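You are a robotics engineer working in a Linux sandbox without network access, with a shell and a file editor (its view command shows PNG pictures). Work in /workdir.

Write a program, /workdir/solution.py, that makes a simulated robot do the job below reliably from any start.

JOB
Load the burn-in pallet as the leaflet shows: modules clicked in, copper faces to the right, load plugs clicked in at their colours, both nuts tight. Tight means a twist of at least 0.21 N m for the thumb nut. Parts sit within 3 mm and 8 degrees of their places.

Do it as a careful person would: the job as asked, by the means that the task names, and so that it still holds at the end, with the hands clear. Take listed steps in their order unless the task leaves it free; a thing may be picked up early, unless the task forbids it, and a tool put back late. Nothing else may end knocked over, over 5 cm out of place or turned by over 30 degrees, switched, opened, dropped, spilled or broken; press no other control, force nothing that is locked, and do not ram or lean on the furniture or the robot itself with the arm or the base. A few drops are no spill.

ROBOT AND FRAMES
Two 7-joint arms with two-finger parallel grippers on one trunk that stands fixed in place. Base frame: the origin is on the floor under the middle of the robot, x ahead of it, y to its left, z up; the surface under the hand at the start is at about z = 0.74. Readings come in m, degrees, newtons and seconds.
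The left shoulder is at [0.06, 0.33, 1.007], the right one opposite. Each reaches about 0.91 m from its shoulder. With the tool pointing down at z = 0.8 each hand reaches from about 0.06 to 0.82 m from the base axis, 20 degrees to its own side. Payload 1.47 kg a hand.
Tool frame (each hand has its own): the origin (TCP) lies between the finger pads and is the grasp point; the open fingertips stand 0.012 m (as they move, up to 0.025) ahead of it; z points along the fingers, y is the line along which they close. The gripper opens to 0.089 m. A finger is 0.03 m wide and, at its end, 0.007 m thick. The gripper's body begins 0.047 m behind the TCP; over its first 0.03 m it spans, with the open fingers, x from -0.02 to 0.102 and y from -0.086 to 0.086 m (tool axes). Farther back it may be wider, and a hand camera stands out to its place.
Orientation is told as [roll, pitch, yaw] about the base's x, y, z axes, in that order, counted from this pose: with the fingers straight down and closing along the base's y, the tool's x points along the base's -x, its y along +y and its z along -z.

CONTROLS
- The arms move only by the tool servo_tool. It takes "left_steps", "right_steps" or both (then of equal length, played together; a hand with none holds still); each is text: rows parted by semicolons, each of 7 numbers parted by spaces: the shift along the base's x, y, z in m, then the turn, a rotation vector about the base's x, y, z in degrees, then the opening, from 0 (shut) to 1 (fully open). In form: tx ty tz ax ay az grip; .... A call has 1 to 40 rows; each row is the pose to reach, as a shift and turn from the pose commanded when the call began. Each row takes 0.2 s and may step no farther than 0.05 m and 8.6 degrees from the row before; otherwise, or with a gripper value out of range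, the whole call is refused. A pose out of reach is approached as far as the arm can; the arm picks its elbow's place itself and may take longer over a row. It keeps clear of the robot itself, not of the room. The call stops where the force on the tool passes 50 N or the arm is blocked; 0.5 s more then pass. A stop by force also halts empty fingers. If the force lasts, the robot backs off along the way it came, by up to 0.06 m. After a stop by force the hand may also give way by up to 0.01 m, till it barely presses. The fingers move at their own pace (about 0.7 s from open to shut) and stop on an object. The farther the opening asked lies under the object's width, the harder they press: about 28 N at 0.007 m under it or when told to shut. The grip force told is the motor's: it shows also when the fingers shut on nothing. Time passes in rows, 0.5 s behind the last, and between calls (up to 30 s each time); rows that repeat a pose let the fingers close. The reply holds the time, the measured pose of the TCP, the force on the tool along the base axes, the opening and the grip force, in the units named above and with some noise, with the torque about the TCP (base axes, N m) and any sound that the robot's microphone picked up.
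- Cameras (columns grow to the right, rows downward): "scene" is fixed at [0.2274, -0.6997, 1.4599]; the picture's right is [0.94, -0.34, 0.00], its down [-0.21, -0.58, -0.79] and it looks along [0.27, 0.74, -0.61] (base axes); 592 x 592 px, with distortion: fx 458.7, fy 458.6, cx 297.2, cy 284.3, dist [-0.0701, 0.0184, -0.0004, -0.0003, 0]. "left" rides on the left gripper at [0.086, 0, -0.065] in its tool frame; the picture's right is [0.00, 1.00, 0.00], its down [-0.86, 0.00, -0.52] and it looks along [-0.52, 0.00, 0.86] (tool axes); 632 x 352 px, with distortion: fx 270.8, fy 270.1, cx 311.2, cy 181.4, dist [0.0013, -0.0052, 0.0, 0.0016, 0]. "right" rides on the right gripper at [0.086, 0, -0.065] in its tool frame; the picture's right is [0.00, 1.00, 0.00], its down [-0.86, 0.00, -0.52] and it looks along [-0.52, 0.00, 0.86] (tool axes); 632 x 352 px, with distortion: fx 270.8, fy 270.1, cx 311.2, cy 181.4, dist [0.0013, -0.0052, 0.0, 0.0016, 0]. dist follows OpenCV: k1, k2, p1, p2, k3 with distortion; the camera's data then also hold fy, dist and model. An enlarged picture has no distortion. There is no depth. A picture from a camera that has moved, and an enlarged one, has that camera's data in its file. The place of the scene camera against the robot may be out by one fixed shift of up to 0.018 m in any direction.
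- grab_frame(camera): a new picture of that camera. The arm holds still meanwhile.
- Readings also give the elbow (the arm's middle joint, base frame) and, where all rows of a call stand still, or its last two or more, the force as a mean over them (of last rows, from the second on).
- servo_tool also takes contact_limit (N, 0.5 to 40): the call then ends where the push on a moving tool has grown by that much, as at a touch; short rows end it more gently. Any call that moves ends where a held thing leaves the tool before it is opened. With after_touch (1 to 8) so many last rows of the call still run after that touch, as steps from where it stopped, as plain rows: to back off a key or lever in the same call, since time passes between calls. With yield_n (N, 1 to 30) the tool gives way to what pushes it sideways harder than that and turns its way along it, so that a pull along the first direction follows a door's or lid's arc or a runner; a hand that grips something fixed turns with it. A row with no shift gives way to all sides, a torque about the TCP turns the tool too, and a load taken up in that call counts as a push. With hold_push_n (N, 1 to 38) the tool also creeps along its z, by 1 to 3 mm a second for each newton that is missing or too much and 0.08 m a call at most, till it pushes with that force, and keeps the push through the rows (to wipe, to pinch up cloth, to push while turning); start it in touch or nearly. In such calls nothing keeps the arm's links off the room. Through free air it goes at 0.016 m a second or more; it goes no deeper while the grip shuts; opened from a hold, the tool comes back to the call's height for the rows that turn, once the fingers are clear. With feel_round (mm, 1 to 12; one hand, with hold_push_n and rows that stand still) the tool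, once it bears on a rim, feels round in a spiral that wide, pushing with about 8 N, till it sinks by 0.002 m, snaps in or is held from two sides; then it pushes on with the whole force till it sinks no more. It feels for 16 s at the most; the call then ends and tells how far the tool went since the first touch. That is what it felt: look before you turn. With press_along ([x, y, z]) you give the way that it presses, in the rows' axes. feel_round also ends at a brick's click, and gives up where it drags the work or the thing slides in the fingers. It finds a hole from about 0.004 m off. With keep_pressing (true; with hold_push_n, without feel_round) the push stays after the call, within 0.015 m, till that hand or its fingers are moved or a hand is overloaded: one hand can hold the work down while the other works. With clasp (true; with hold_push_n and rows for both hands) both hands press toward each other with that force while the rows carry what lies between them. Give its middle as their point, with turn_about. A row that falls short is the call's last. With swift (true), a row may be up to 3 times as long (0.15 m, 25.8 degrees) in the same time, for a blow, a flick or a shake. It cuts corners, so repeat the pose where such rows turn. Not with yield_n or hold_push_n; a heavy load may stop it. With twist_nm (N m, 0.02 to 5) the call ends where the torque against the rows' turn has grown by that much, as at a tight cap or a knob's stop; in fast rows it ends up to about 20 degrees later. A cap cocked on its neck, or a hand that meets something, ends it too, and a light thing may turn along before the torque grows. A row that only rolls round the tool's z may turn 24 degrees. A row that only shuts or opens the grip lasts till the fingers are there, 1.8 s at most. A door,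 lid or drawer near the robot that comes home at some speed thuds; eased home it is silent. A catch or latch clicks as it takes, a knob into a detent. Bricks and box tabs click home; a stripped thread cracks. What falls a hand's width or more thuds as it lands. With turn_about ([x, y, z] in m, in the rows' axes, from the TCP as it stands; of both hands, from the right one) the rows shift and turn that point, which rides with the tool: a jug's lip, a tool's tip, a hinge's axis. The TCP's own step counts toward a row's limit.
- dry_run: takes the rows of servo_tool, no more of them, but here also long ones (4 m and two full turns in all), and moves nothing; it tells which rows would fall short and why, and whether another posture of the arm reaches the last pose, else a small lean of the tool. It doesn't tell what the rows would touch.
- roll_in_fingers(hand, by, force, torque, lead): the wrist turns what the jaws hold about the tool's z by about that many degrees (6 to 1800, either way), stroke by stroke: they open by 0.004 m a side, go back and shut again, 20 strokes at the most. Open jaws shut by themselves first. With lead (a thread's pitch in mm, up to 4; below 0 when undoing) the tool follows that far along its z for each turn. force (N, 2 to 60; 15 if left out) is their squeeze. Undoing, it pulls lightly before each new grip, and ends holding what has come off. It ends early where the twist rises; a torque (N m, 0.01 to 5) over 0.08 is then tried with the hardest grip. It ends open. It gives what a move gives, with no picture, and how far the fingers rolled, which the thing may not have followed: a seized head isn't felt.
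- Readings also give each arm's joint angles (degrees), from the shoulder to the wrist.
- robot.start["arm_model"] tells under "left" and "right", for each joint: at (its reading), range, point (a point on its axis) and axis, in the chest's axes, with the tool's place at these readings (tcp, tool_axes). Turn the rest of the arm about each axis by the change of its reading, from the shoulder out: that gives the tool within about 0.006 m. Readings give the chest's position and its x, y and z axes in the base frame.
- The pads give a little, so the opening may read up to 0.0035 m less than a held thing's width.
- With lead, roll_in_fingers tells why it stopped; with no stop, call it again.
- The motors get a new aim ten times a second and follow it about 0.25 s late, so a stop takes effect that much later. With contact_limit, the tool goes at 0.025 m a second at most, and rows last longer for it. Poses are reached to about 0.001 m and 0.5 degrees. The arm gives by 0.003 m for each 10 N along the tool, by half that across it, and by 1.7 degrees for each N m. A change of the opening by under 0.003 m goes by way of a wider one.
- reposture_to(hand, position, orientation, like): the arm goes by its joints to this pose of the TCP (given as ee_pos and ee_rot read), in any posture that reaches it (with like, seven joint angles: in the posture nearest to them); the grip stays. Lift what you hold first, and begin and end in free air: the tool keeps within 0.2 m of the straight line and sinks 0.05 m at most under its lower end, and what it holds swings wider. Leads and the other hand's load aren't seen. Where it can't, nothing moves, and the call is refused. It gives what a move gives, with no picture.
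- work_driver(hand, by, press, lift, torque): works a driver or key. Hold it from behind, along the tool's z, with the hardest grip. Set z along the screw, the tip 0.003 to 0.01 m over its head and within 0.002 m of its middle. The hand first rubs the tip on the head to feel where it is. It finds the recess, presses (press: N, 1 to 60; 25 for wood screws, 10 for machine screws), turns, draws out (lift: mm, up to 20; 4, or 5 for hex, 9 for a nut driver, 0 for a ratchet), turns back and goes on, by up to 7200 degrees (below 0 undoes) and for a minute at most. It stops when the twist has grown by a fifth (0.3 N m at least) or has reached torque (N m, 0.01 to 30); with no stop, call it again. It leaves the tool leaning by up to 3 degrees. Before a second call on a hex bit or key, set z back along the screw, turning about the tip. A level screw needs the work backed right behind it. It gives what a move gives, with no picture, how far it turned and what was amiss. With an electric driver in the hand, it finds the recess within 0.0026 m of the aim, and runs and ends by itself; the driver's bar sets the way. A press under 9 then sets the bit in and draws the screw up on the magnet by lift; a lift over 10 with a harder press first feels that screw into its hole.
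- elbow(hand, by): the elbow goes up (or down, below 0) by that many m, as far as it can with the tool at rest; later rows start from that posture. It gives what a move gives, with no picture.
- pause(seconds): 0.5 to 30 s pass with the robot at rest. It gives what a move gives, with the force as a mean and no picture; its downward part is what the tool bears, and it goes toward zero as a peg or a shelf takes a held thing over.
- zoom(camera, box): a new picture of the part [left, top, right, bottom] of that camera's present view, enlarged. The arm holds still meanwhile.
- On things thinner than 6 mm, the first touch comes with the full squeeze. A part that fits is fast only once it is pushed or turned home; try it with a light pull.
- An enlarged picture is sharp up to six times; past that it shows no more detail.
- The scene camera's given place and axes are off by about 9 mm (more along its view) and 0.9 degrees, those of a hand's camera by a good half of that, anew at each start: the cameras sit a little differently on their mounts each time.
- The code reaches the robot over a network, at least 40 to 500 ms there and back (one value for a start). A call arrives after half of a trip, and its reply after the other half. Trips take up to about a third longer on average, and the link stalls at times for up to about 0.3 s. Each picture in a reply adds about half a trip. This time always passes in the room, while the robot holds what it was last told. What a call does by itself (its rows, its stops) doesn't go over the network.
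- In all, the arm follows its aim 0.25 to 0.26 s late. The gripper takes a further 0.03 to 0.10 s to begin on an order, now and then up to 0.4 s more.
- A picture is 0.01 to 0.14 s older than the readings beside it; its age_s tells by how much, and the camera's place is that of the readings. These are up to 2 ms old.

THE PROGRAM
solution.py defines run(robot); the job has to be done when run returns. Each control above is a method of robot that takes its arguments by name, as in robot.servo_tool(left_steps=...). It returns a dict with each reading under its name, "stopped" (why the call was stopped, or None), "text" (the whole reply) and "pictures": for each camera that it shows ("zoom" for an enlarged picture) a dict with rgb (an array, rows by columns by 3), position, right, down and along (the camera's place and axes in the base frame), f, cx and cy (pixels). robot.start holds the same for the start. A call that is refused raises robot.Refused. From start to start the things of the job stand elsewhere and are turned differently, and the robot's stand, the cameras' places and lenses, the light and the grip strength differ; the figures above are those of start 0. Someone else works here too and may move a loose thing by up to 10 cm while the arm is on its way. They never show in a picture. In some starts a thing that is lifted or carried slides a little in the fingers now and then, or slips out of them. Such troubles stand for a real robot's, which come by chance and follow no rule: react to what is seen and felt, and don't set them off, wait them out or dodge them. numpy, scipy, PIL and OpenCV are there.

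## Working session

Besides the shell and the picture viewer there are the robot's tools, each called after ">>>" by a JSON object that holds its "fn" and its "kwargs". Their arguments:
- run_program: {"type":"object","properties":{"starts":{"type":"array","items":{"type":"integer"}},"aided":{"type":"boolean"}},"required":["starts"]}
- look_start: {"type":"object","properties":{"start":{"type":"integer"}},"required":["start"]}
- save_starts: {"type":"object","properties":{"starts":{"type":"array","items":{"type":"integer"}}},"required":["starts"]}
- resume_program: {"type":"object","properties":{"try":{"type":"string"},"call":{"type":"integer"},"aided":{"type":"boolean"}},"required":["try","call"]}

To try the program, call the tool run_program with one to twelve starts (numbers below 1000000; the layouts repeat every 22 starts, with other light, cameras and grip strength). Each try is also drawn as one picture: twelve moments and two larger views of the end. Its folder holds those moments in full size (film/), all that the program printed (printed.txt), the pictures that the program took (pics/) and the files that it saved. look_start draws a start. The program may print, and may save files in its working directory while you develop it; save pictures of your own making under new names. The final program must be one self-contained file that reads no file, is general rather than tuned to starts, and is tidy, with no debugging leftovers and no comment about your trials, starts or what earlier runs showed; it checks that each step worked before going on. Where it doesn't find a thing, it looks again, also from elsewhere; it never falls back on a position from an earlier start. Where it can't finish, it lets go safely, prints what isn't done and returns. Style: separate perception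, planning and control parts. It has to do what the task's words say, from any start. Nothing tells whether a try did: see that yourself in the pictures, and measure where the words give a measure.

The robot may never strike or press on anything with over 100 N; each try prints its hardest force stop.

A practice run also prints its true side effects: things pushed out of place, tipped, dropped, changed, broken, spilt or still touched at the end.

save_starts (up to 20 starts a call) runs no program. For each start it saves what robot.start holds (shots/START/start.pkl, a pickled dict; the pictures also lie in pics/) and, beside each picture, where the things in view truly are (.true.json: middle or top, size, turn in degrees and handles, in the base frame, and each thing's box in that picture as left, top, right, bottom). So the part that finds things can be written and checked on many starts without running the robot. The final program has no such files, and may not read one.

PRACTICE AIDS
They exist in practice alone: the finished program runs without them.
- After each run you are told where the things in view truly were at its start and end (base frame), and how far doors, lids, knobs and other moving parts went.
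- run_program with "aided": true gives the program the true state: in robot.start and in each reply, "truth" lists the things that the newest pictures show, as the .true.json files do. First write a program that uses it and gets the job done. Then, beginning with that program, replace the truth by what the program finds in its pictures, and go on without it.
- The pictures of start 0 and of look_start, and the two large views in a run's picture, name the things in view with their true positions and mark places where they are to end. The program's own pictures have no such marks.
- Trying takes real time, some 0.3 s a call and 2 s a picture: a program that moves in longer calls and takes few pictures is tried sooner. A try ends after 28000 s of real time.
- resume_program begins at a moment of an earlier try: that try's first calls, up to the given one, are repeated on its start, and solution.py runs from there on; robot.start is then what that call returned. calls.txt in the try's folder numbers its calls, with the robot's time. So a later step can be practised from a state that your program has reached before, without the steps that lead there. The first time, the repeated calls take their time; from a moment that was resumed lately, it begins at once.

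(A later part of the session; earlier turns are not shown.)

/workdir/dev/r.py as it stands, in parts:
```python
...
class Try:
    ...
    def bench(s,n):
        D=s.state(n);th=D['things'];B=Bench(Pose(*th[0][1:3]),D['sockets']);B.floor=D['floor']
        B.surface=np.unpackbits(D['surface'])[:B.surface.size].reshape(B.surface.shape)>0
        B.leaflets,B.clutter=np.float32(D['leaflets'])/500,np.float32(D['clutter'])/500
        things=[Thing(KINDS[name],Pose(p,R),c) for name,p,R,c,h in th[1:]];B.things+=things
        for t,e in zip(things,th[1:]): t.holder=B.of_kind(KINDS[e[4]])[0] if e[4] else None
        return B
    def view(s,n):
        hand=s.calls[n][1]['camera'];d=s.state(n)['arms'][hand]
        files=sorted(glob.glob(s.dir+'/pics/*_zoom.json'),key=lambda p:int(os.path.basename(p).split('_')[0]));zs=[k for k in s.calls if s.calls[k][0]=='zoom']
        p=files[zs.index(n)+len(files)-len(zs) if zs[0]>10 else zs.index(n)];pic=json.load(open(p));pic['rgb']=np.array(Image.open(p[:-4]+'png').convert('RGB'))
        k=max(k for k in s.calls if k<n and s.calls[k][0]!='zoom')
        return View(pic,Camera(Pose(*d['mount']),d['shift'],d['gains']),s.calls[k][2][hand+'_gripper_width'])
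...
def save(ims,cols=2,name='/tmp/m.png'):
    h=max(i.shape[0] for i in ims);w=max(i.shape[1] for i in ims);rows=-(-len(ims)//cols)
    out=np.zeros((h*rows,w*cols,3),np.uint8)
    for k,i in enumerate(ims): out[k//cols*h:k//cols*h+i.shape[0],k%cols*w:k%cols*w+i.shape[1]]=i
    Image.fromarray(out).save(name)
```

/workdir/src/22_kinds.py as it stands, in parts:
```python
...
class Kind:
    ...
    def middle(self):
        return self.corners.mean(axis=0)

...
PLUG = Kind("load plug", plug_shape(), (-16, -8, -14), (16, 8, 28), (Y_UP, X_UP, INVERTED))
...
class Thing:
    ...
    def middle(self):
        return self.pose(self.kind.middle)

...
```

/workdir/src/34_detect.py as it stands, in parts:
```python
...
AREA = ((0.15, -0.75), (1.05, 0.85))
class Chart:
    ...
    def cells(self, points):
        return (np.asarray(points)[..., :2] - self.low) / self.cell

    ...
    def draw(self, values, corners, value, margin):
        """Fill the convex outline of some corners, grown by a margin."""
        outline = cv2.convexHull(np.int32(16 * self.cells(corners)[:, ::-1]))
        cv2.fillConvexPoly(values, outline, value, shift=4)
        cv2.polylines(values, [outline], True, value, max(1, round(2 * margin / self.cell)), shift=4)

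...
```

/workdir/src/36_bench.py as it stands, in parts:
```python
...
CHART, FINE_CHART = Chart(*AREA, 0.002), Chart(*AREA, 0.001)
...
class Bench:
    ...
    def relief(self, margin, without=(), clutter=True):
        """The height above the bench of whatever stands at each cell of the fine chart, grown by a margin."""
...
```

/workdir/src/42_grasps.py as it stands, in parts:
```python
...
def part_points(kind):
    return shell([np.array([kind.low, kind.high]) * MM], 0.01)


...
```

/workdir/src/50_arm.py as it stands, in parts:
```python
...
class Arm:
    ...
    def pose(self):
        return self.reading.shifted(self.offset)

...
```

```bash
cd /workdir/dev; cat > u1.py <<'E'
from r import *
T=Try('018_start0');B=T.bench(273)
for t in B.things: print(t, (t.middle*1e3).round(), t.holder)
plug=[t for t in B.things if t.colour=='orange'][0]
rel=B.relief(0.0,without=[plug])
im=cv2.applyColorMap(np.uint8(np.clip(rel/0.1,0,1)**.5*255),cv2.COLORMAP_JET)[...,::-1].copy()
FINE_CHART.draw(im,plug.pose(PLUG.corners),(255,255,255),0) if 0 else None
c=FINE_CHART.cells(plug.middle) if hasattr(FINE_CHART,'cells') else None
print(c)
for p in plug.pose(part_points(PLUG)):
    r,cc=((p[:2]-AREA[0])/.001).astype(int); im[r,cc]=255
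r0,c0=((plug.middle[:2]-AREA[0])/.001).astype(int)
im=im[max(r0-250,0):r0+150,c0-250:c0+250][::-1,::-1]
zs=[k for k in T.calls if T.calls[k][0]=='zoom' and 265<k<285]
save([cv2.resize(im,(632,505))]+[T.view(k).rgb for k in zs[:5]],2)
E
python3 u1.py; cat ../src/40_kinematics.py
```

```text
pallet [604. 122. 747.] None
rack [ 698. -165.  750.] None
sleeve [766. 259. 773.] None
thumb nut [650. 403. 749.] None
heat sink [627.  17. 793.] pallet
locking bar [722. 130. 746.] None
power module [630. 173. 779.] pallet
heat sink [628.  69. 793.] pallet
thumb nut [ 625. -190.  749.] None
power module [631. 225. 779.] pallet
heat sink [630. 173. 793.] pallet
power module [629. 121. 779.] pallet
heat sink [631. 225. 793.] pallet
power module [628.  69. 779.] pallet
power module [627.  17. 779.] pallet
heat sink [629. 121. 793.] pallet
red load plug [545.  71. 777.] pallet
sleeve [604. 509. 773.] None
yellow load plug [ 563. -308.  748.] None
white load plug [ 565. -109.  748.] None
blue load plug [544.  19. 777.] pallet
orange load plug [ 877. -142.  747.] None
[726.5811 607.8762]
# =============================================================================
# Planning: what the arms can reach
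# =============================================================================

TOOL_DOWN = np.diag([-1.0, 1.0, -1.0])
SHOULDER = {"left": np.array([0.06, 0.33, 1.007]), "right": np.array([0.06, -0.33, 1.007])}
JOINT_SIGN = {"left": np.array([-1, 1, -1, 1, -1, 1, -1]), "right": np.ones(7)}
UPPER_ARM = np.array([0.0525, 0.0, 0.293])
FOREARM = np.array([-0.0775, 0.0, 0.3425])
WRIST_TO_TCP = np.array([-0.076, 0.0, 0.2468])
LONGEST_REACH = 0.641
JOINT_LOW = np.array([-165, -100, -165, 30, -120, -80, -160])
JOINT_HIGH = np.array([165, 105, 165, 172, 120, 160, 160])
LAST_JOINT_TRIALS = np.arange(-160.0, 161.0, 8.0)


def tool_rotation(yaw, tilt=0.0):
    """Fingers down, turned by yaw, then leaned by tilt so that the camera side rises."""
    return turn(Z_AXIS, yaw) @ turn(Y_AXIS, tilt) @ TOOL_DOWN


def _stacked_turn(axis, radians):
    i, j = ((1, 2), (2, 0), (0, 1))[axis]
    matrix = np.zeros(np.shape(radians) + (3, 3))
    matrix[..., axis, axis] = 1.0
    matrix[..., i, i] = matrix[..., j, j] = np.cos(radians)
    matrix[..., j, i] = np.sin(radians)
    matrix[..., i, j] = -np.sin(radians)
    return matrix


def best_postures(hand, poses):
    """For each tool pose the easiest posture and its strain, which is infinite where there is none."""
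    R = np.array([pose.R for pose in poses]) @ np.diag([-1.0, -1.0, 1.0])
    p = np.array([pose.p for pose in poses]) - SHOULDER[hand]
    q7 = np.radians(LAST_JOINT_TRIALS)
    R6 = R[:, None] @ _stacked_turn(2, -q7)
    wrist = p[:, None] - R6 @ WRIST_TO_TCP
    reach = np.linalg.norm(wrist, axis=2)
    a, b = np.linalg.norm(UPPER_ARM), np.linalg.norm(FOREARM)
    straight = np.arctan2(UPPER_ARM[0], UPPER_ARM[2]) - np.arctan2(FOREARM[0], FOREARM[2])
    q4 = straight + np.arccos(np.clip((reach ** 2 - a * a - b * b) / (2 * a * b), -1, 1))
    in_forearm = _stacked_turn(1, -q4) @ UPPER_ARM + FOREARM
    in_wrist = np.einsum("nkij,nki->nkj", R6, wrist)
    sine = -in_wrist[..., 1] / in_forearm[..., 0]
    q5 = np.arcsin(np.clip(sine, -1, 1))
    q6 = np.arctan2(in_forearm[..., 0] * np.cos(q5), in_forearm[..., 2])
    q6 -= np.arctan2(in_wrist[..., 0], in_wrist[..., 2])
    R3 = R6 @ _stacked_turn(1, -q6) @ _stacked_turn(2, -q5) @ _stacked_turn(1, -q4)
    q1, q3 = np.arctan2(R3[..., 1, 2], R3[..., 0, 2]), np.arctan2(R3[..., 2, 1], -R3[..., 2, 0])
    q2 = np.arccos(np.clip(R3[..., 2, 2], -1, 1))
    flip = np.abs(q3) > np.pi / 2
    q = np.stack([q1 + np.pi * flip, np.where(flip, -q2, q2), q3 + np.pi * flip, q4, q5, q6, q7 + 0 * q1], axis=2)
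    q = wrap(np.degrees(q))
    elbow_height = (R3 @ UPPER_ARM)[..., 2]
    elbow_up = unit(R3 @ UPPER_ARM - wrist * (np.einsum("nki,nki->nk", R3 @ UPPER_ARM, wrist) / reach ** 2)[..., None])
    valid = (reach < LONGEST_REACH) & (np.abs(sine) < 0.98) & ((q > JOINT_LOW) & (q < JOINT_HIGH)).all(axis=2)
    valid &= (elbow_height > -0.06) & (wrist[..., 2] > -0.16)
    strain = (1 - elbow_up[..., 2]) + 0.5 * (q[..., 4] / 90) ** 2 + 0.3 * (q[..., 6] / 160) ** 4
    strain += (np.maximum(reach - 0.59, 0) / 0.033) ** 2 + (np.maximum(q[..., 3] - 150, 0) / 20) ** 2
    strain = np.where(valid, strain, np.inf)
    best, rows = strain.argmin(axis=1), np.arange(len(poses))
    return q[rows, best] * JOINT_SIGN[hand], strain[rows, best]


def split_rotation(R):
    """A tool rotation as a lean from straight down (a rotation vector, radians) and a spin in degrees."""
    axis = np.cross(-Z_AXIS, R[:, 2])
    lean = unit(axis) * np.arctan2(np.linalg.norm(axis), -R[2, 2])
    return lean, Pose(R=Rotation.from_rotvec(-lean).as_matrix() @ R @ TOOL_DOWN).yaw


def bearing(hand, point):
    """The direction from a shoulder to a point, in degrees."""
    x, y, _ = point - SHOULDER[hand]
    return np.degrees(np.arctan2(y, x))


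def wrist_bearing(hand, pose):
    return bearing(hand, pose.p - WRIST_TO_TCP[2] * pose.R[:, 2])


def wrist_spin(hand, pose, last_joint):
    """The tool's spin, unwrapped so that it agrees with an angle of the arm's last joint."""
    expected = wrist_bearing(hand, pose) + 180.0 - last_joint * JOINT_SIGN[hand][6]
    return expected + wrap(split_rotation(pose.R)[1] - expected)


def swing_path(hand, start, last_joint, goal):
    """Poses along a straight line, spun the way round that keeps the last joint inside its range."""
    goal_joints, strain = best_postures(hand, [goal])
    spin_from = wrist_spin(hand, start, last_joint)
    spin_to = wrist_spin(hand, goal, goal_joints[0, 6] if np.isfinite(strain[0]) else 0.0)
    lean_from, lean_to = split_rotation(start.R)[0], split_rotation(goal.R)[0]
    swing = abs(spin_to - spin_from) + np.degrees(np.linalg.norm(lean_to - lean_from))
    steps = int(np.ceil(max(swing / 8.0, start.gap(goal)[0] / 0.046, 1)))
    path = []
    for s in np.linspace(0, 1, steps + 1)[1:]:
        lean = Rotation.from_rotvec(lean_from + s * (lean_to - lean_from)).as_matrix()
        path.append(Pose(start.p + s * (goal.p - start.p), lean @ tool_rotation(spin_from + s * (spin_to - spin_from))))
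    return path
```

View /tmp/m.png

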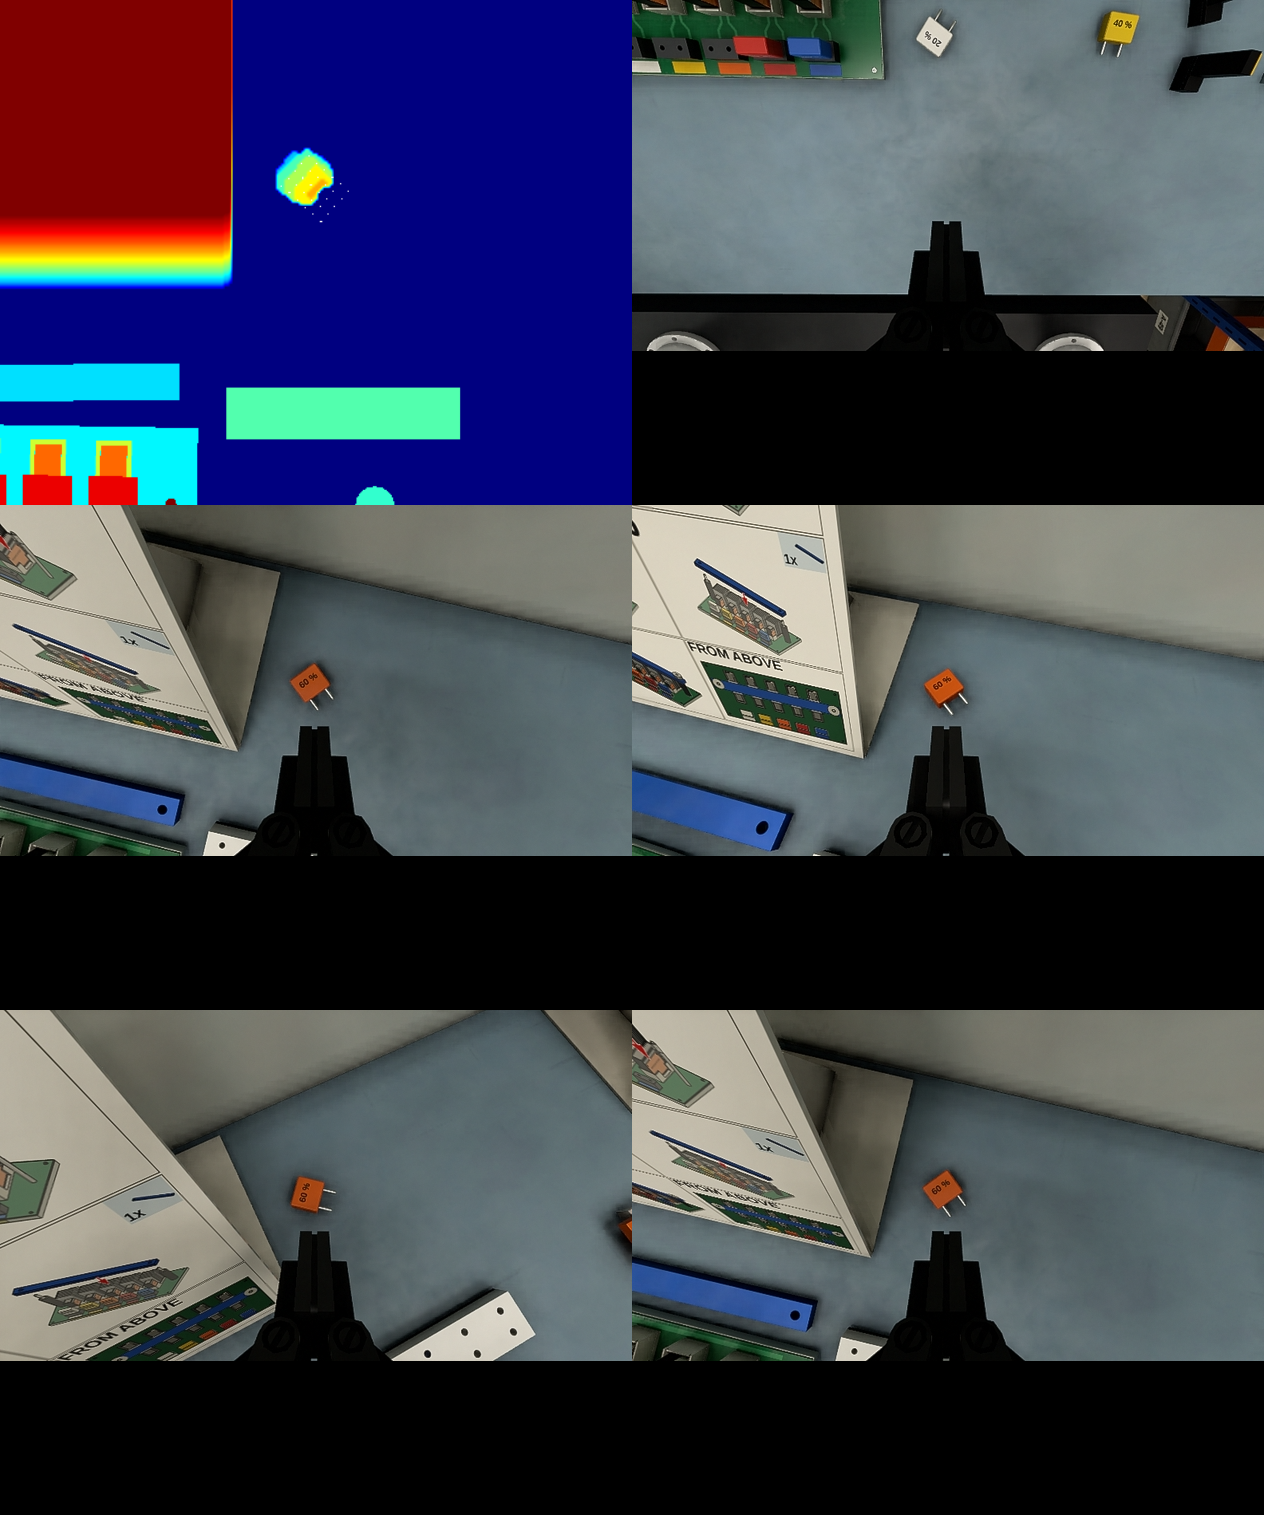

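```bash
cd /workdir; L=runs/018_start6/log.txt; n=$(grep -n "slipped" $L | head -1 | cut -d: -f1); sed -n "$((n-14)),$((n+50))p" $L | cut -c1-230
```

```text
== ADVANCE power module call 110 t 251 real 455 cpu 45
  = plan_next -104 cpu0.2
> run power module@P(438.9 173.5 739.7 y138.2 t0.0) Carry(fit left w20 c2.5 Stop(P(443.1 178.3 781.8 y48.2 t30.0) o36) Stop(P(601.3 84.0 799.8 y180.0 t30.0) o36)) -104
  #111 257s servo l n25  [444.1 178.3 892.6] [-0.2, 29.8, 48.2] F [ 0.8 -0.7  0.4] w36.0 q [ -67   36   84  124   -9   64 -107] 
  #112 260s servo l n14 contact=3.0 [443.1 178.3 829.7] [-0.1, 29.8, 48.3] F [ 0.3  0.  -0.5] w36.0 q [ -60   40   74  127  -14   56 -107] 
  #113 zoom l 
  = confirm power module True views 1 match 0.93 d[-0.4  0.5  0. ] r[ 0.   0.  -0.2] truth-est [ 0.5 -0.   0.3] yaw 138.0 tilt 0 cpu0.1
  #114 264s servo l n13 contact=3.0 [443.2 179.2 781.5] [0.1, 30.1, 48.0] F [ 1.   0.2 -0.2] w36.0 q [ -54   44   66  127  -18   51 -107] 
  #115 265s servo l n2  [443.2 179.2 781.6] [0.1, 30.1, 48.0] F [-0.1 -0.2 -0.2] w20.0 q  
  #116 zoom l 
  = squared_by_pads actual d[ 0.7 -0.1  0.3] r[ 0.1 -0.1  0. ] kept d[0.7 0.  0.3] r[ 0.  -0.1  0. ] cpu0.0
  #117 267s servo l n4  [442.1 178.7 800.7] [0.1, 30.1, 48.0] F [-0.1 -0.7 -0.9] w20.0 q  
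> fit Stop(P(601.3 84.0 799.8 y180.0 t30.0) o36) -104
  #118 269s servo l n29  [455.2 170.7 915.3] [3.5, 25.7, 60.0] F [-0.6 -0.5 -0.1] w0.0 q [-68  31  87 122  -7  64 -96] ['stopped in row 8 (left hand): the held thing left the tool; the commanded pose is now the measured one']
!! MISHAP the power module slipped out of the fingers [451.1 166.5 894. ]
> refresh [451.1 166.5 894. ] power module
> look_round [451.1 166.5 894. ]
  #119 274s servo l n21  [414.1 183.5 919.7] [0.0, 31.2, 157.5] F [0.4 1.  0.1] w0.0 q [-140   31  156  165  -33   14   23] 
  #120 zoom l 
  #121 278s servo l n17  [448.2 147.1 924.2] [-0.1, 9.8, 77.4] F [-0.2 -0.4  0.2] w0.0 q [-83  20 108 131 -12  53 -69] 
  #122 zoom l 
  #123 284s servo l n26  [461.7 183.4 924.1] [0.0, 10.2, -122.9] F [-0.6  1.2  0.2] w0.0 q [-110    8  136  131  -19   55   94] 
  #124 zoom l 
  = follow_pallet True d[0.  0.2 0. ] r[0.  0.  0.1] sup 0.78 n 2026
  = add: lacking [('power module', 1)] 
  = add: lacking [('power module', 1)] 
  = hunt  power module at [451.1 166.5 894. ] reach 0.17 views 3 -> 0.90 power module@P(498.7 94.4 764.4 y-178.4 t67.4) truth-est [0.7 0.  0.6] yaw 1.0 tilt 112 cpu6.4
> look_round [479.3  94.  756.4]
  #125 295s servo l n14  [405.   80.  906.4] [0.0, 44.1, -169.5] F [ 0.1 -0.5 -0.7] w0.0 q [-100   13  150  148  -74   45  116] 
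  #126 zoom l 
  #127 297s servo l n8  [499.8  98.5 923. ] [0.0, 10.1, -169.2] F [ 0.4  0.  -0.1] w0.0 q  
  #128 zoom l 
  #129 301s servo l n15  [486.   75.2 924.4] [0.2, 10.0, 110.7] F [ 0.5  0.8 -0.6] w0.0 q [-102   -4  130  123   13   47  -49] 
  #130 zoom l 
  = hunt  power module at [479.3  94.  756.4] reach 0.04 views 5 -> 0.91 power module@P(498.5 94.5 764.6 y-178.9 t66.3) truth-est [0.8 0.  0.8] yaw 1.0 tilt 112 cpu7.6
  = take_in power module@P(498.5 94.5 764.6 y-178.9 t66.3) seated False cpu0.0
== ADVANCE power module call 130 t 301 real 537 cpu 61
  = plan_next -104 cpu12.4
> refresh [479.2  94.  756.2] power module
> look_round [479.2  94.  756.2]
  #131 326s servo l n21  [493.  108.9 922.9] [0.1, 10.0, -129.5] F [ 0.1 -0.1 -0.1] w0.0 q [-90  -9 119 120  -2  53  81] 
  #132 zoom l 
  #133 332s servo l n26  [472.8  74.9 923.4] [-0.1, 10.1, 70.4] F [-0.5  0.5  0.7] w0.0 q [-109   -6  136  119   17   55  -92] 
  #134 zoom l 
  #135 336s servo l n15  [497.2  84.8 924.4] [0.0, 9.8, 150.8] F [-0.3 -0.4  0. ] w0.0 q [-102   -3  130  124    3   43   -2] 
  #136 zoom l 
  = follow_pallet True d[-0.1 -0.2  0. ] r[ 0.   0.  -0.1] sup 0.79 n 2474
  = confirm heat sink True views 2 match 0.90 d[-0.2 -0.   0. ] r[ 0.   0.  -0.5] truth-est [0.3 0.2 0.3] yaw 20.0 tilt 0 cpu0.2
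  = add: lacking [('power module', 1)] 
  = add: lacking [('power module', 1)] 
  = hunt  power module at [479.2  94.  756.2] reach 0.17 views 3 -> 0.89 power module@P(498.1 94.2 765.2 y-178.7 t64.7) truth-est [0.9 0.1 0.8] yaw 1.0 tilt 112 cpu5.2
> look_round [479.1  93.9 756.2]
  #137 347s servo l n17  [453.6  63.2 920.5] [0.2, 30.8, -129.4] F [ 0.2 -1.1 -0.2] w0.0 q [-84 -10 129 120 -26  58 110] 
  #138 zoom l 
  #139 351s servo l n15  [376.4  92.3 889.4] [0.3, 55.3, -179.2] F [ 0.9  0.5 -0.8] w0.0 q [-86  21 140 160 -99  54 132] 
  #140 zoom l 
  #141 355s servo l n18  [426.7 182.1 889.5] [-0.5, 54.9, 120.4] F [-0.7 -0.4  0.1] w0.0 q [ -87   48   82  142 -155  -12   80] 
  #142 zoom l 
  = hunt  power module at [479.1  93.9 756.2] reach 0.04 views 5 -> 0.89 power module@P(498.9 94.4 764.0 y-179.0 t68.5) truth-est [ 0.6 -0.   0.7] yaw 1.0 tilt 112 cpu7.1
  = take_in power module@P(498.9 94.4 764.0 y-179.0 t68.5) seated False cpu0.0
== ADVANCE power module call 142 t 355 real 628 cpu 88
  = plan_next -104 cpu11.5
> refresh [479.4  94.  756.3] power module
> look_round [479.4  94.  756.3]
  #143 377s servo l n10  [486.7  76.4 922.5] [-0.1, 10.0, 110.5] F [ 0.3  0.8 -0.5] w0.0 q  
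```

```bash
cd /workdir; L=runs/018_start7/log.txt; n=$(grep -n "does not go in" $L | head -1 | cut -d: -f1); sed -n "$((n-62)),$((n+40))p" $L | cut -c1-230
```

```text
  #220 594s servo l n25 contact=3.0 [616.7  50.7 828.4] [0.1, -0.2, -174.4] F [-1.   0.7  0.1] w41.0 q [  0  44  36  85 -28  60  48] ["stopped in row 23 (left hand): the force on the tool changed by as much as was asked; the comma
  = insert 0.000 off [ 0.  -0.3  0.2] clicks 4 cpu0.0
  #221 596s servo l n2  [616.7  50.7 828.4] [0.1, -0.2, -174.4] F [ 0.  -0.2  0.4] w56.9 q  
  #222 598s servo l n6  [617.1  50.2 858.3] [0.1, -0.2, -174.4] F [ 0.2  1.  -0.7] w56.9 q  
  #223 zoom l 
  = shows heat sink True views 1 match 0.92 d[1.1 0.1 0. ] r[0.  0.  0.1] truth-est [-0.4 -0.1  0.6] yaw -174.0 tilt 0 cpu0.1
== ADVANCE heat sink call 223 t 598 real 1000 cpu 76
== ADVANCE load plug call 223 t 598 real 1000 cpu 76
  = plan_next 104 cpu1.4
> run blue load plug@P(570.0 -311.5 747.4 y28.0 t90.0) Carry(fit right w32 c5.2 Stop(P(584.6 -338.9 770.9 y118.0 t40.0) o48) Stop(P(626.5 -55.0 800.5 y-84.5 t50.0) o42)) 104
> park 
  #224 604s servo l n17  [ 298.8  550.5 1057.1] [0.0, 0.0, -145.3] F [-1.1 -0.9  0.2] w56.9 q [-48 -30   4 130   2  80 -10] 
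  #225 606s repos l n1  [ 299.3  550.2 1059.8] [-0.1, 0.0, -144.8] F [ 0.8 -0.3  0.4] w56.9 q [-43 -30   0 129   0  80  -7] 
  #226 610s servo r n13  [ 584.  -339.1  890. ] [-0.3, -39.9, 118.1] F [-1.  -0.2 -0.5] w47.2 q [-26  36  16  84  20  87  45] 
  #227 614s servo r n19 contact=3.0 [ 583.7 -339.3  800.6] [-0.3, -39.9, 118.1] F [0.7 0.2 0.6] w47.2 q [-26  43  16  87  19  77  42] 
  #228 zoom r 
  = confirm blue load plug True views 1 match 0.69 d[ 0.2 -1.6  0. ] r[-0.  -0.   1.1]  cpu0.0
  #229 618s servo r n10 contact=3.0 [ 585.4 -340.4  771.5] [-0.3, -39.9, 119.1] F [-0.6  0.  -0.4] w47.2 q  
  #230 619s servo r n2  [ 585.3 -340.4  771.7] [-0.3, -39.9, 119.1] F [-0.   0.   0.3] w31.9 q  
  #231 zoom r 
  = squared_by_pads actual d[-0.4  0.2  0.5] r[-0.2 -0.1  0.1] kept d[-0.4  0.   0.5] r[ 0.  -0.1  0. ] cpu0.0
  #232 621s servo r n4  [ 584.9 -340.9  791.8] [-0.3, -39.9, 119.1] F [-0.2 -0.1 -0.2] w31.9 q  
> fit Stop(P(626.5 -55.0 800.5 y-84.5 t50.0) o42) 104
  #233 628s servo r n26  [624.  -66.5 912.3] [-8.6, 49.0, -95.1] F [-0.3 -0.1 -0.7] w31.9 q [-31  44  55  97  18  48 -88] 
  #234 629s servo r n2  [626.3 -55.2 912.3] [-0.2, 50.1, -84.9] F [ 0.9 -0.2 -0.2] w31.9 q  
  #235 633s servo r n17 contact=3.0 [626.6 -55.  833.5] [-0.2, 50.1, -84.3] F [-0.3  0.1  0.7] w31.9 q [-28  54  52  97  14  41 -98] 
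  #236 zoom r 
  = pose_in_fingers n 240 SLID d[ -0.7   6.7 -11.9] r[ 9.9  1.  -0. ] cpu0.5
  = look_at_load blue load plug  cpu0.6
  = follow_pallet True d[-0.5 -0.3  0. ] r[0. 0. 0.] sup 0.77 n 630
  #237 637s servo r n6  [626.3 -54.4 922.7] [0.0, 39.9, -84.3] F [ 0.2  0.2 -0.8] w31.9 q  
  #238 641s servo r n16 contact=3.0 [626.3 -54.1 850.3] [0.0, 40.0, -84.3] F [-0.9  0.  -0.2] w31.9 q [-23  47  49  96   9  42 -89] 
  #239 zoom r 
  = pose_in_fingers n 240 same cpu0.0
  = look_at_load blue load plug  cpu0.0
  = follow_pallet True d[0.1 0.  0. ] r[0.  0.  0.1] sup 0.74 n 660
  #240 645s servo r n17 contact=3.0 [625.9 -54.4 820. ] [0.0, 40.0, -84.2] F [0.  0.1 0. ] w31.9 q [-22  50  47  97   8  39 -90] ["stopped in row 14 (right hand): the force on the tool changed by as much as was asked; the commande
  #241 652s servo r n3 hold_pu=12 feel_ro=4 [626.5 -61.9 807.2] [0.1, 40.9, -84.0] F [-0.9 -0.8  6.9] w31.9 q  ['the right tool went since the first touch: [0.0004, -0.0076, -0.0128]', 'stopped in row 3 (right hand): it sank and b
  #242 654s servo r n8 contact=12 [627.4 -62.  806.8] [0.1, 41.1, -83.8] F [-1.2 -0.7  0.9] w31.9 q  ["stopped in row 5 (right hand): the force on the tool changed by as much as was asked; the commanded pose now lies on the row's 
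  = insert 0.014 off [  0.7  -8.2 -11.1] clicks 1 cpu0.1
  #243 656s servo r n7  [627.  -61.5 849.8] [-0.2, 40.8, -84.0] F [-0.6  0.1  0. ] w31.9 q  
  #244 658s servo r n5  [625.5 -55.  921.3] [0.1, 39.9, -84.5] F [-0.4 -0.1 -0.3] w31.9 q  
  #245 662s servo r n16 contact=3.0 [625.7 -53.5 850.5] [0.1, 39.9, -84.5] F [-0.5 -0.1 -0.8] w31.9 q [-23  46  49  97   8  42 -88] 
  #246 zoom r 
  = pose_in_fingers n 240 same cpu0.0
  = look_at_load blue load plug  cpu0.0
  = follow_pallet True d[ 0.2 -0.   0. ] r[ 0.  0. -0.] sup 0.72 n 657
  #247 666s servo r n17 contact=3.0 [626.6 -53.3 820.1] [0.1, 39.9, -84.4] F [ 0.4 -0.2  0.6] w31.9 q [-22  50  47  97   7  39 -90] ["stopped in row 14 (right hand): the force on the tool changed by as much as was asked; the comma
  #248 674s servo r n3 hold_pu=12 feel_ro=4 [623.9 -61.1 807.5] [0.1, 39.7, -84.1] F [-0.6 -1.   6.8] w31.9 q  ['the right tool went since the first touch: [-0.0031, -0.008, -0.0123]', 'stopped in row 3 (right hand): it sank and b
  #249 676s servo r n8 contact=12 [624.6 -61.5 807.5] [0.2, 39.8, -84.1] F [-0.6 -0.3  1.5] w31.9 q  ["stopped in row 5 (right hand): the force on the tool changed by as much as was asked; the commanded pose now lies on the row's 
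  = insert 0.014 off [ -2.2  -7.4 -10.4] clicks 1 cpu0.0
  #250 678s servo r n7  [624.5 -61.5 849.5] [0.1, 39.8, -84.1] F [-0.2 -0.5  0.2] w31.9 q  
  #251 680s servo r n5  [626.  -54.3 921.4] [0.0, 39.8, -84.8] F [0.4 0.  0.2] w31.9 q  
  #252 684s servo r n16 contact=3.0 [626.2 -54.1 850.4] [0.0, 39.7, -84.8] F [-0.9 -0.8 -1. ] w31.9 q [-23  46  49  97   8  42 -88] 
  #253 zoom r 
  = pose_in_fingers n 240 same cpu0.0
  = look_at_load blue load plug  cpu0.0
  = follow_pallet True d[0.1 0.  0. ] r[0. 0. 0.] sup 0.73 n 657
  #254 688s servo r n17 contact=3.0 [626.5 -53.7 819.8] [0.4, 40.2, -84.0] F [0.4 0.  1.3] w31.9 q [-22  50  48  97   7  39 -90] ["stopped in row 14 (right hand): the force on the tool changed by as much as was asked; the commande
  #255 690s servo r n8 contact=12 [626.3 -53.7 819.7] [0.4, 40.3, -83.9] F [ 0.5 -1.2  2.1] w31.9 q  ["stopped in row 5 (right hand): the force on the tool changed by as much as was asked; the commanded pose now lies on the row's 
  = insert 0.014 off [0.2 0.1 1.8] clicks 1 cpu0.0
  #256 692s servo r n6  [626.4 -53.4 850.2] [0.0, 40.1, -84.5] F [ 0.2  0.2 -0.7] w31.9 q  
!! MISHAP the blue load plug does not go in [624.5 -31.2 808.8]
> set_down Stop(P(424.1 -180.3 801.6 y-84.5 t40.1) o48)
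  #257 696s servo r n10  [ 425.1 -180.3  922. ] [0.1, 40.2, -84.5] F [ 0.2 -0.6 -0.8] w31.9 q  
  #258 701s servo r n20 contact=3.0 [ 422.8 -180.1  830.8] [0.1, 40.2, -84.4] F [-0.3 -0.5 -0.2] w31.9 q [ -77   18   82  145   37   38 -121] 
  #259 zoom r 
  = pose_in_fingers n 240 same cpu0.0
  = look_at_load blue load plug truth-est [106.2   1.  -41.3] yaw -138.0 tilt 90 cpu0.0
  #260 705s servo r n13 contact=3.0 [ 425.1 -179.4  793.9] [0.2, 40.2, -84.4] F [ 0.1 -0.3 -0.3] w31.9 q [ -64   25   69  146   32   30 -121] 
  #261 707s servo r n2  [ 424.9 -179.3  793.7] [0.1, 40.2, -84.4] F [ 0.1  0.  -0.1] w47.8 q  
  #262 709s servo r n6  [ 424.2 -181.   828.8] [0.1, 40.2, -84.4] F [ 0.6  0.9 -0.7] w47.8 q  
  = free_hand [[ 422.  -158.   760.4]] cpu1.0
> refresh [ 422.  -158.   760.4] load plug
> look_round [ 422.  -158.   760.4]
  #263 716s servo r n33  [377.7 -96.6 906.4] [-0.2, 44.1, 125.2] F [-0.4 -0.4  0.1] w0.2 q [-98  -2 155 130 -41  72 134] 
  #264 zoom r 
  #265 720s servo r n8  [ 434.4 -173.4  924.9] [-0.1, 10.0, 125.4] F [-0.1 -0.6  0.4] w0.2 q  
  #266 zoom r 
  #267 724s servo r n15  [ 438.8 -149.2  924.3] [-0.1, 9.9, -154.7] F [-0.9 -0.1  0.5] w0.2 q [-89  27 118 139 -33  49  25] 
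  #268 zoom r 
  = follow_pallet True d[-0.1  0.   0. ] r[ 0.   0.  -0.1] sup 0.77 n 1775
  = confirm white load plug True views 3 match 0.54 d[-0.3  0.   0. ] r[-0.   0.  -1.1] truth-est [ 0.1 -0.1  0.6] yaw -138.0 tilt 90 cpu0.1
  = add: lacking [('load plug', 1)] plug:0.63 plug:0.51
  = add: lacking [('load plug', 1)] 
  = hunt blue load plug at [ 422.  -158.   760.4] reach 0.17 views 3 -> 0.69 blue load plug@P(421.1 -144.8 746.2 y-171.9 t87.0) truth-est [106.6 -19.1   2.2] yaw -138.0 tilt 90 cpu5.7
> look_round [ 420.4 -137.9  745.8]
  #269 734s servo r n6  [ 382.8 -157.4  920.4] [-0.1, 30.9, -151.9] F [0.  0.3 0.7] w0.2 q  
  #270 zoom r 
  #271 739s servo r n17  [ 414.2 -118.9  923.9] [-0.3, 10.1, -71.9] F [ 0.1 -0.8  0.5] w0.2 q [-68  47 105 132 -40  65 -47] 
  #272 zoom r 
  #273 745s servo r n24  [ 430.4 -151.4  924.5] [0.9, 9.2, 135.0] F [-0.4 -0.2  0. ] w0.2 q [-95  15 127 134 -25  57  92] 
  #274 747s servo r n2  [ 431.5 -154.2  924.1] [0.0, 10.1, 128.1] F [ 0.2 -0.3  1.2] w0.2 q  
  #275 zoom r 
  = hunt blue load plug at [ 420.4 -137.9  745.8] reach 0.04 views 5 -> 0.67 blue load plug@P(421.1 -144.9 746.3 y7.9 t87.4) truth-est [106.7 -19.    2. ] yaw -138.0 tilt 90 cpu15.6
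  = take_in blue load plug@P(421.1 -144.9 746.3 y7.9 t87.4) seated False cpu0.0
> refresh [624.5 -31.2 808.8] load plug
> look_round [624.5 -31.2 808.8]
  #276 766s servo r n8  [600.    1.  919.8] [0.0, 31.0, 127.7] F [0.4 0.  0.9] w0.2 q  
  #277 zoom r 
  #278 770s servo r n15  [522.4 -28.2 889.8] [-0.2, 54.9, 177.7] F [-0.4 -0.3  0.3] w0.2 q [-65 -46  96 135 -50  -6 106] 
  #279 zoom r 
  #280 775s servo r n18  [ 570.1 -117.3  890.7] [-0.4, 54.8, -122.3] F [-0.5 -0.6  0.2] w0.2 q [-129  -51  116  118  -65  -80   51] 
```

```bash
cd /workdir/dev; cat ../src/38_held.py; cat q7.py; cat > u2.py <<'E'
from r import *
T=Try('018_start7')
ims=[]
for k in (231,236,239,259):
    v=T.view(k); ims.append(cv2.resize(v.rgb[130:352,180:440],None,fx=2.4,fy=2.4,interpolation=cv2.INTER_CUBIC))
save(ims,2)
E
python3 u2.py
```

```text
# =============================================================================
# Perception: parts in the fingers
# =============================================================================

PAD_MIDDLE = 0.014 * Z_AXIS
CLEAR_GAIN = 0.12


def squared_by_pads(planned, actual):
    """A part's pose in the tool frame once the pads have shut on it: centred and square between them."""
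    error = actual * planned.inverse()
    slide = (error(PAD_MIDDLE) - PAD_MIDDLE) * (1, 0, 1)
    return planned.turned(turn(Y_AXIS, rotation_vector(error.R)[1]), PAD_MIDDLE).shifted(slide)


def learn_looks(kind, held, view):
    """A shape made of the edges that a view shows on a part in the fingers: its outline, print and all."""
    pixels = np.argwhere(view.edge_pixels & ~view.fingers)
    eye = (view.tool * held).inverse() * view.pose
    rays = unit(np.insert((pixels[:, ::-1] - view.centre) / view.f, 2, 1.0, axis=1)) @ eye.R.T
    depths = np.minimum(*(first_hits(eye.p, rays, kind.shape.solids + [[-more], [more]]) + 2 * more for more in (0.0, 1.4 * MM)))
    keep = np.flatnonzero(depths < 0.2)
    keep = keep[::1 + len(keep) // 400]
    angles = np.angle(edge_directions(view.smooth)[tuple(pixels[keep].T)]) / 2
    across = np.column_stack([np.sin(angles), np.cos(angles), 0 * angles]) @ eye.R.T
    looks = Shape(1.0)
    looks.trace((eye.p + rays[keep] * depths[keep, None]) / MM, np.cross(across, eye.R[:, 2]), across, -rays[keep])
    return looks.finish()


def pose_in_fingers(looks, held, view):
    """A part's pose in the tool frame, which stays as it was unless the view clearly shows that it has slid.

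    Between the pads a part can only slide, most likely downward, and swing about the line along which they close.
    """
    tool, before = view.tool, view.tool * held
    closing = tool.R[:, 1]
    sideways = unit(np.cross(closing, Z_AXIS))
    axes = np.column_stack([sideways, closing, np.cross(sideways, closing)])
    unmoved = fit_shape(looks, before, [view], slack((0.0002, 0, 0.0002), (0, 0.2, 0), axes), (1, 0.7))
    to_beat = edge_support(looks, unmoved, [view]) + CLEAR_GAIN
    if to_beat > 0.85 or len(looks.edges) < 30:
        return held
    directions, trials = ndimage.gaussian_filter(edge_directions(view.smooth), 1.0), []
    slides = np.array(list(grid(range(-9, 10), [0], range(-24, 10)))) * MM
    for swing in range(-32, 33, 2):
        pose = before.turned(turn(closing, swing), tool(PAD_MIDDLE))
        points, tangents = pose(looks.edges[::2, :3]) + (slides @ axes.T)[:, None], looks.edges[::2, 3:6] @ pose.R.T
        odds = 0.008 * np.abs(slides[:, 0]) / MM + 0.001 * np.abs(slides[:, 2]) / MM + 0.003 * abs(swing)
        scores = view.edge_agreement(directions, points, tangents).mean(axis=1) - odds
        trials.append((scores.max(), swing, odds[scores.argmax()], pose.shifted(axes @ slides[scores.argmax()])))
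    for *_, odds, pose in sorted(trials)[-4:]:
        pose = fit_shape(looks, pose, [view], slack((0.0003, 0, 0.001), (0, 0.5, 0), axes), (1, 0.7))
        merit = edge_support(looks, pose, [view]) - odds
        if merit > to_beat:
            held, to_beat = tool.inverse() * pose, merit
    return held
from r import *
np.set_printoptions(precision=1,suppress=True)
def pairs(name):
    T=Try(name)
    for p in sorted(glob.glob(T.dir+'/load_*.pkl'),key=lambda p:int(p.split('_')[-1][:-4])):
        n=int(p.split('_')[-1][:-4]);D=pickle.load(open(p,'rb'))
        a=max(k for k in T.calls if k<n and T.calls[k][0]=='zoom' and T.calls[k-1][0]=='servo_tool' and (lambda s:s.count(';')==1 and 'contact_limit' not in T.calls[k-1][1])(list(T.calls[k-1][1].values())[0]))
        yield T,a,n,KINDS[D['kind']],Pose(*D['held'])
if __name__=='__main__':
  for s in sys.argv[1:]:
    for T,a,n,kind,held in pairs(s):
        A,B=T.view(a),T.view(n);t0=time.time()
        looks=learn_looks(kind,held,A);new=pose_in_fingers(looks,held,B)
        d=lambda p,q:'%s %5.1f'%((B.tool.R@(p(kind.middle)-q(kind.middle))*1e3),rotation_vector(p.R@q.R.T)[1])
        up=(B.tool.inverse()*(B.tool*held).raised(.006));back=pose_in_fingers(looks,up,B)
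        if new is not held or farthest_move(kind,back,held)>.0015: print(s[-1],a,n,'%-13s n%3d self %.2f zero %.2f | %s | test %s  %.1fs'%(kind.name,len(looks.edges),edge_support(looks,A.tool*held,[A]),edge_support(looks,B.tool*held,[B]),d(new,held),d(back,held),time.time()-t0))
```

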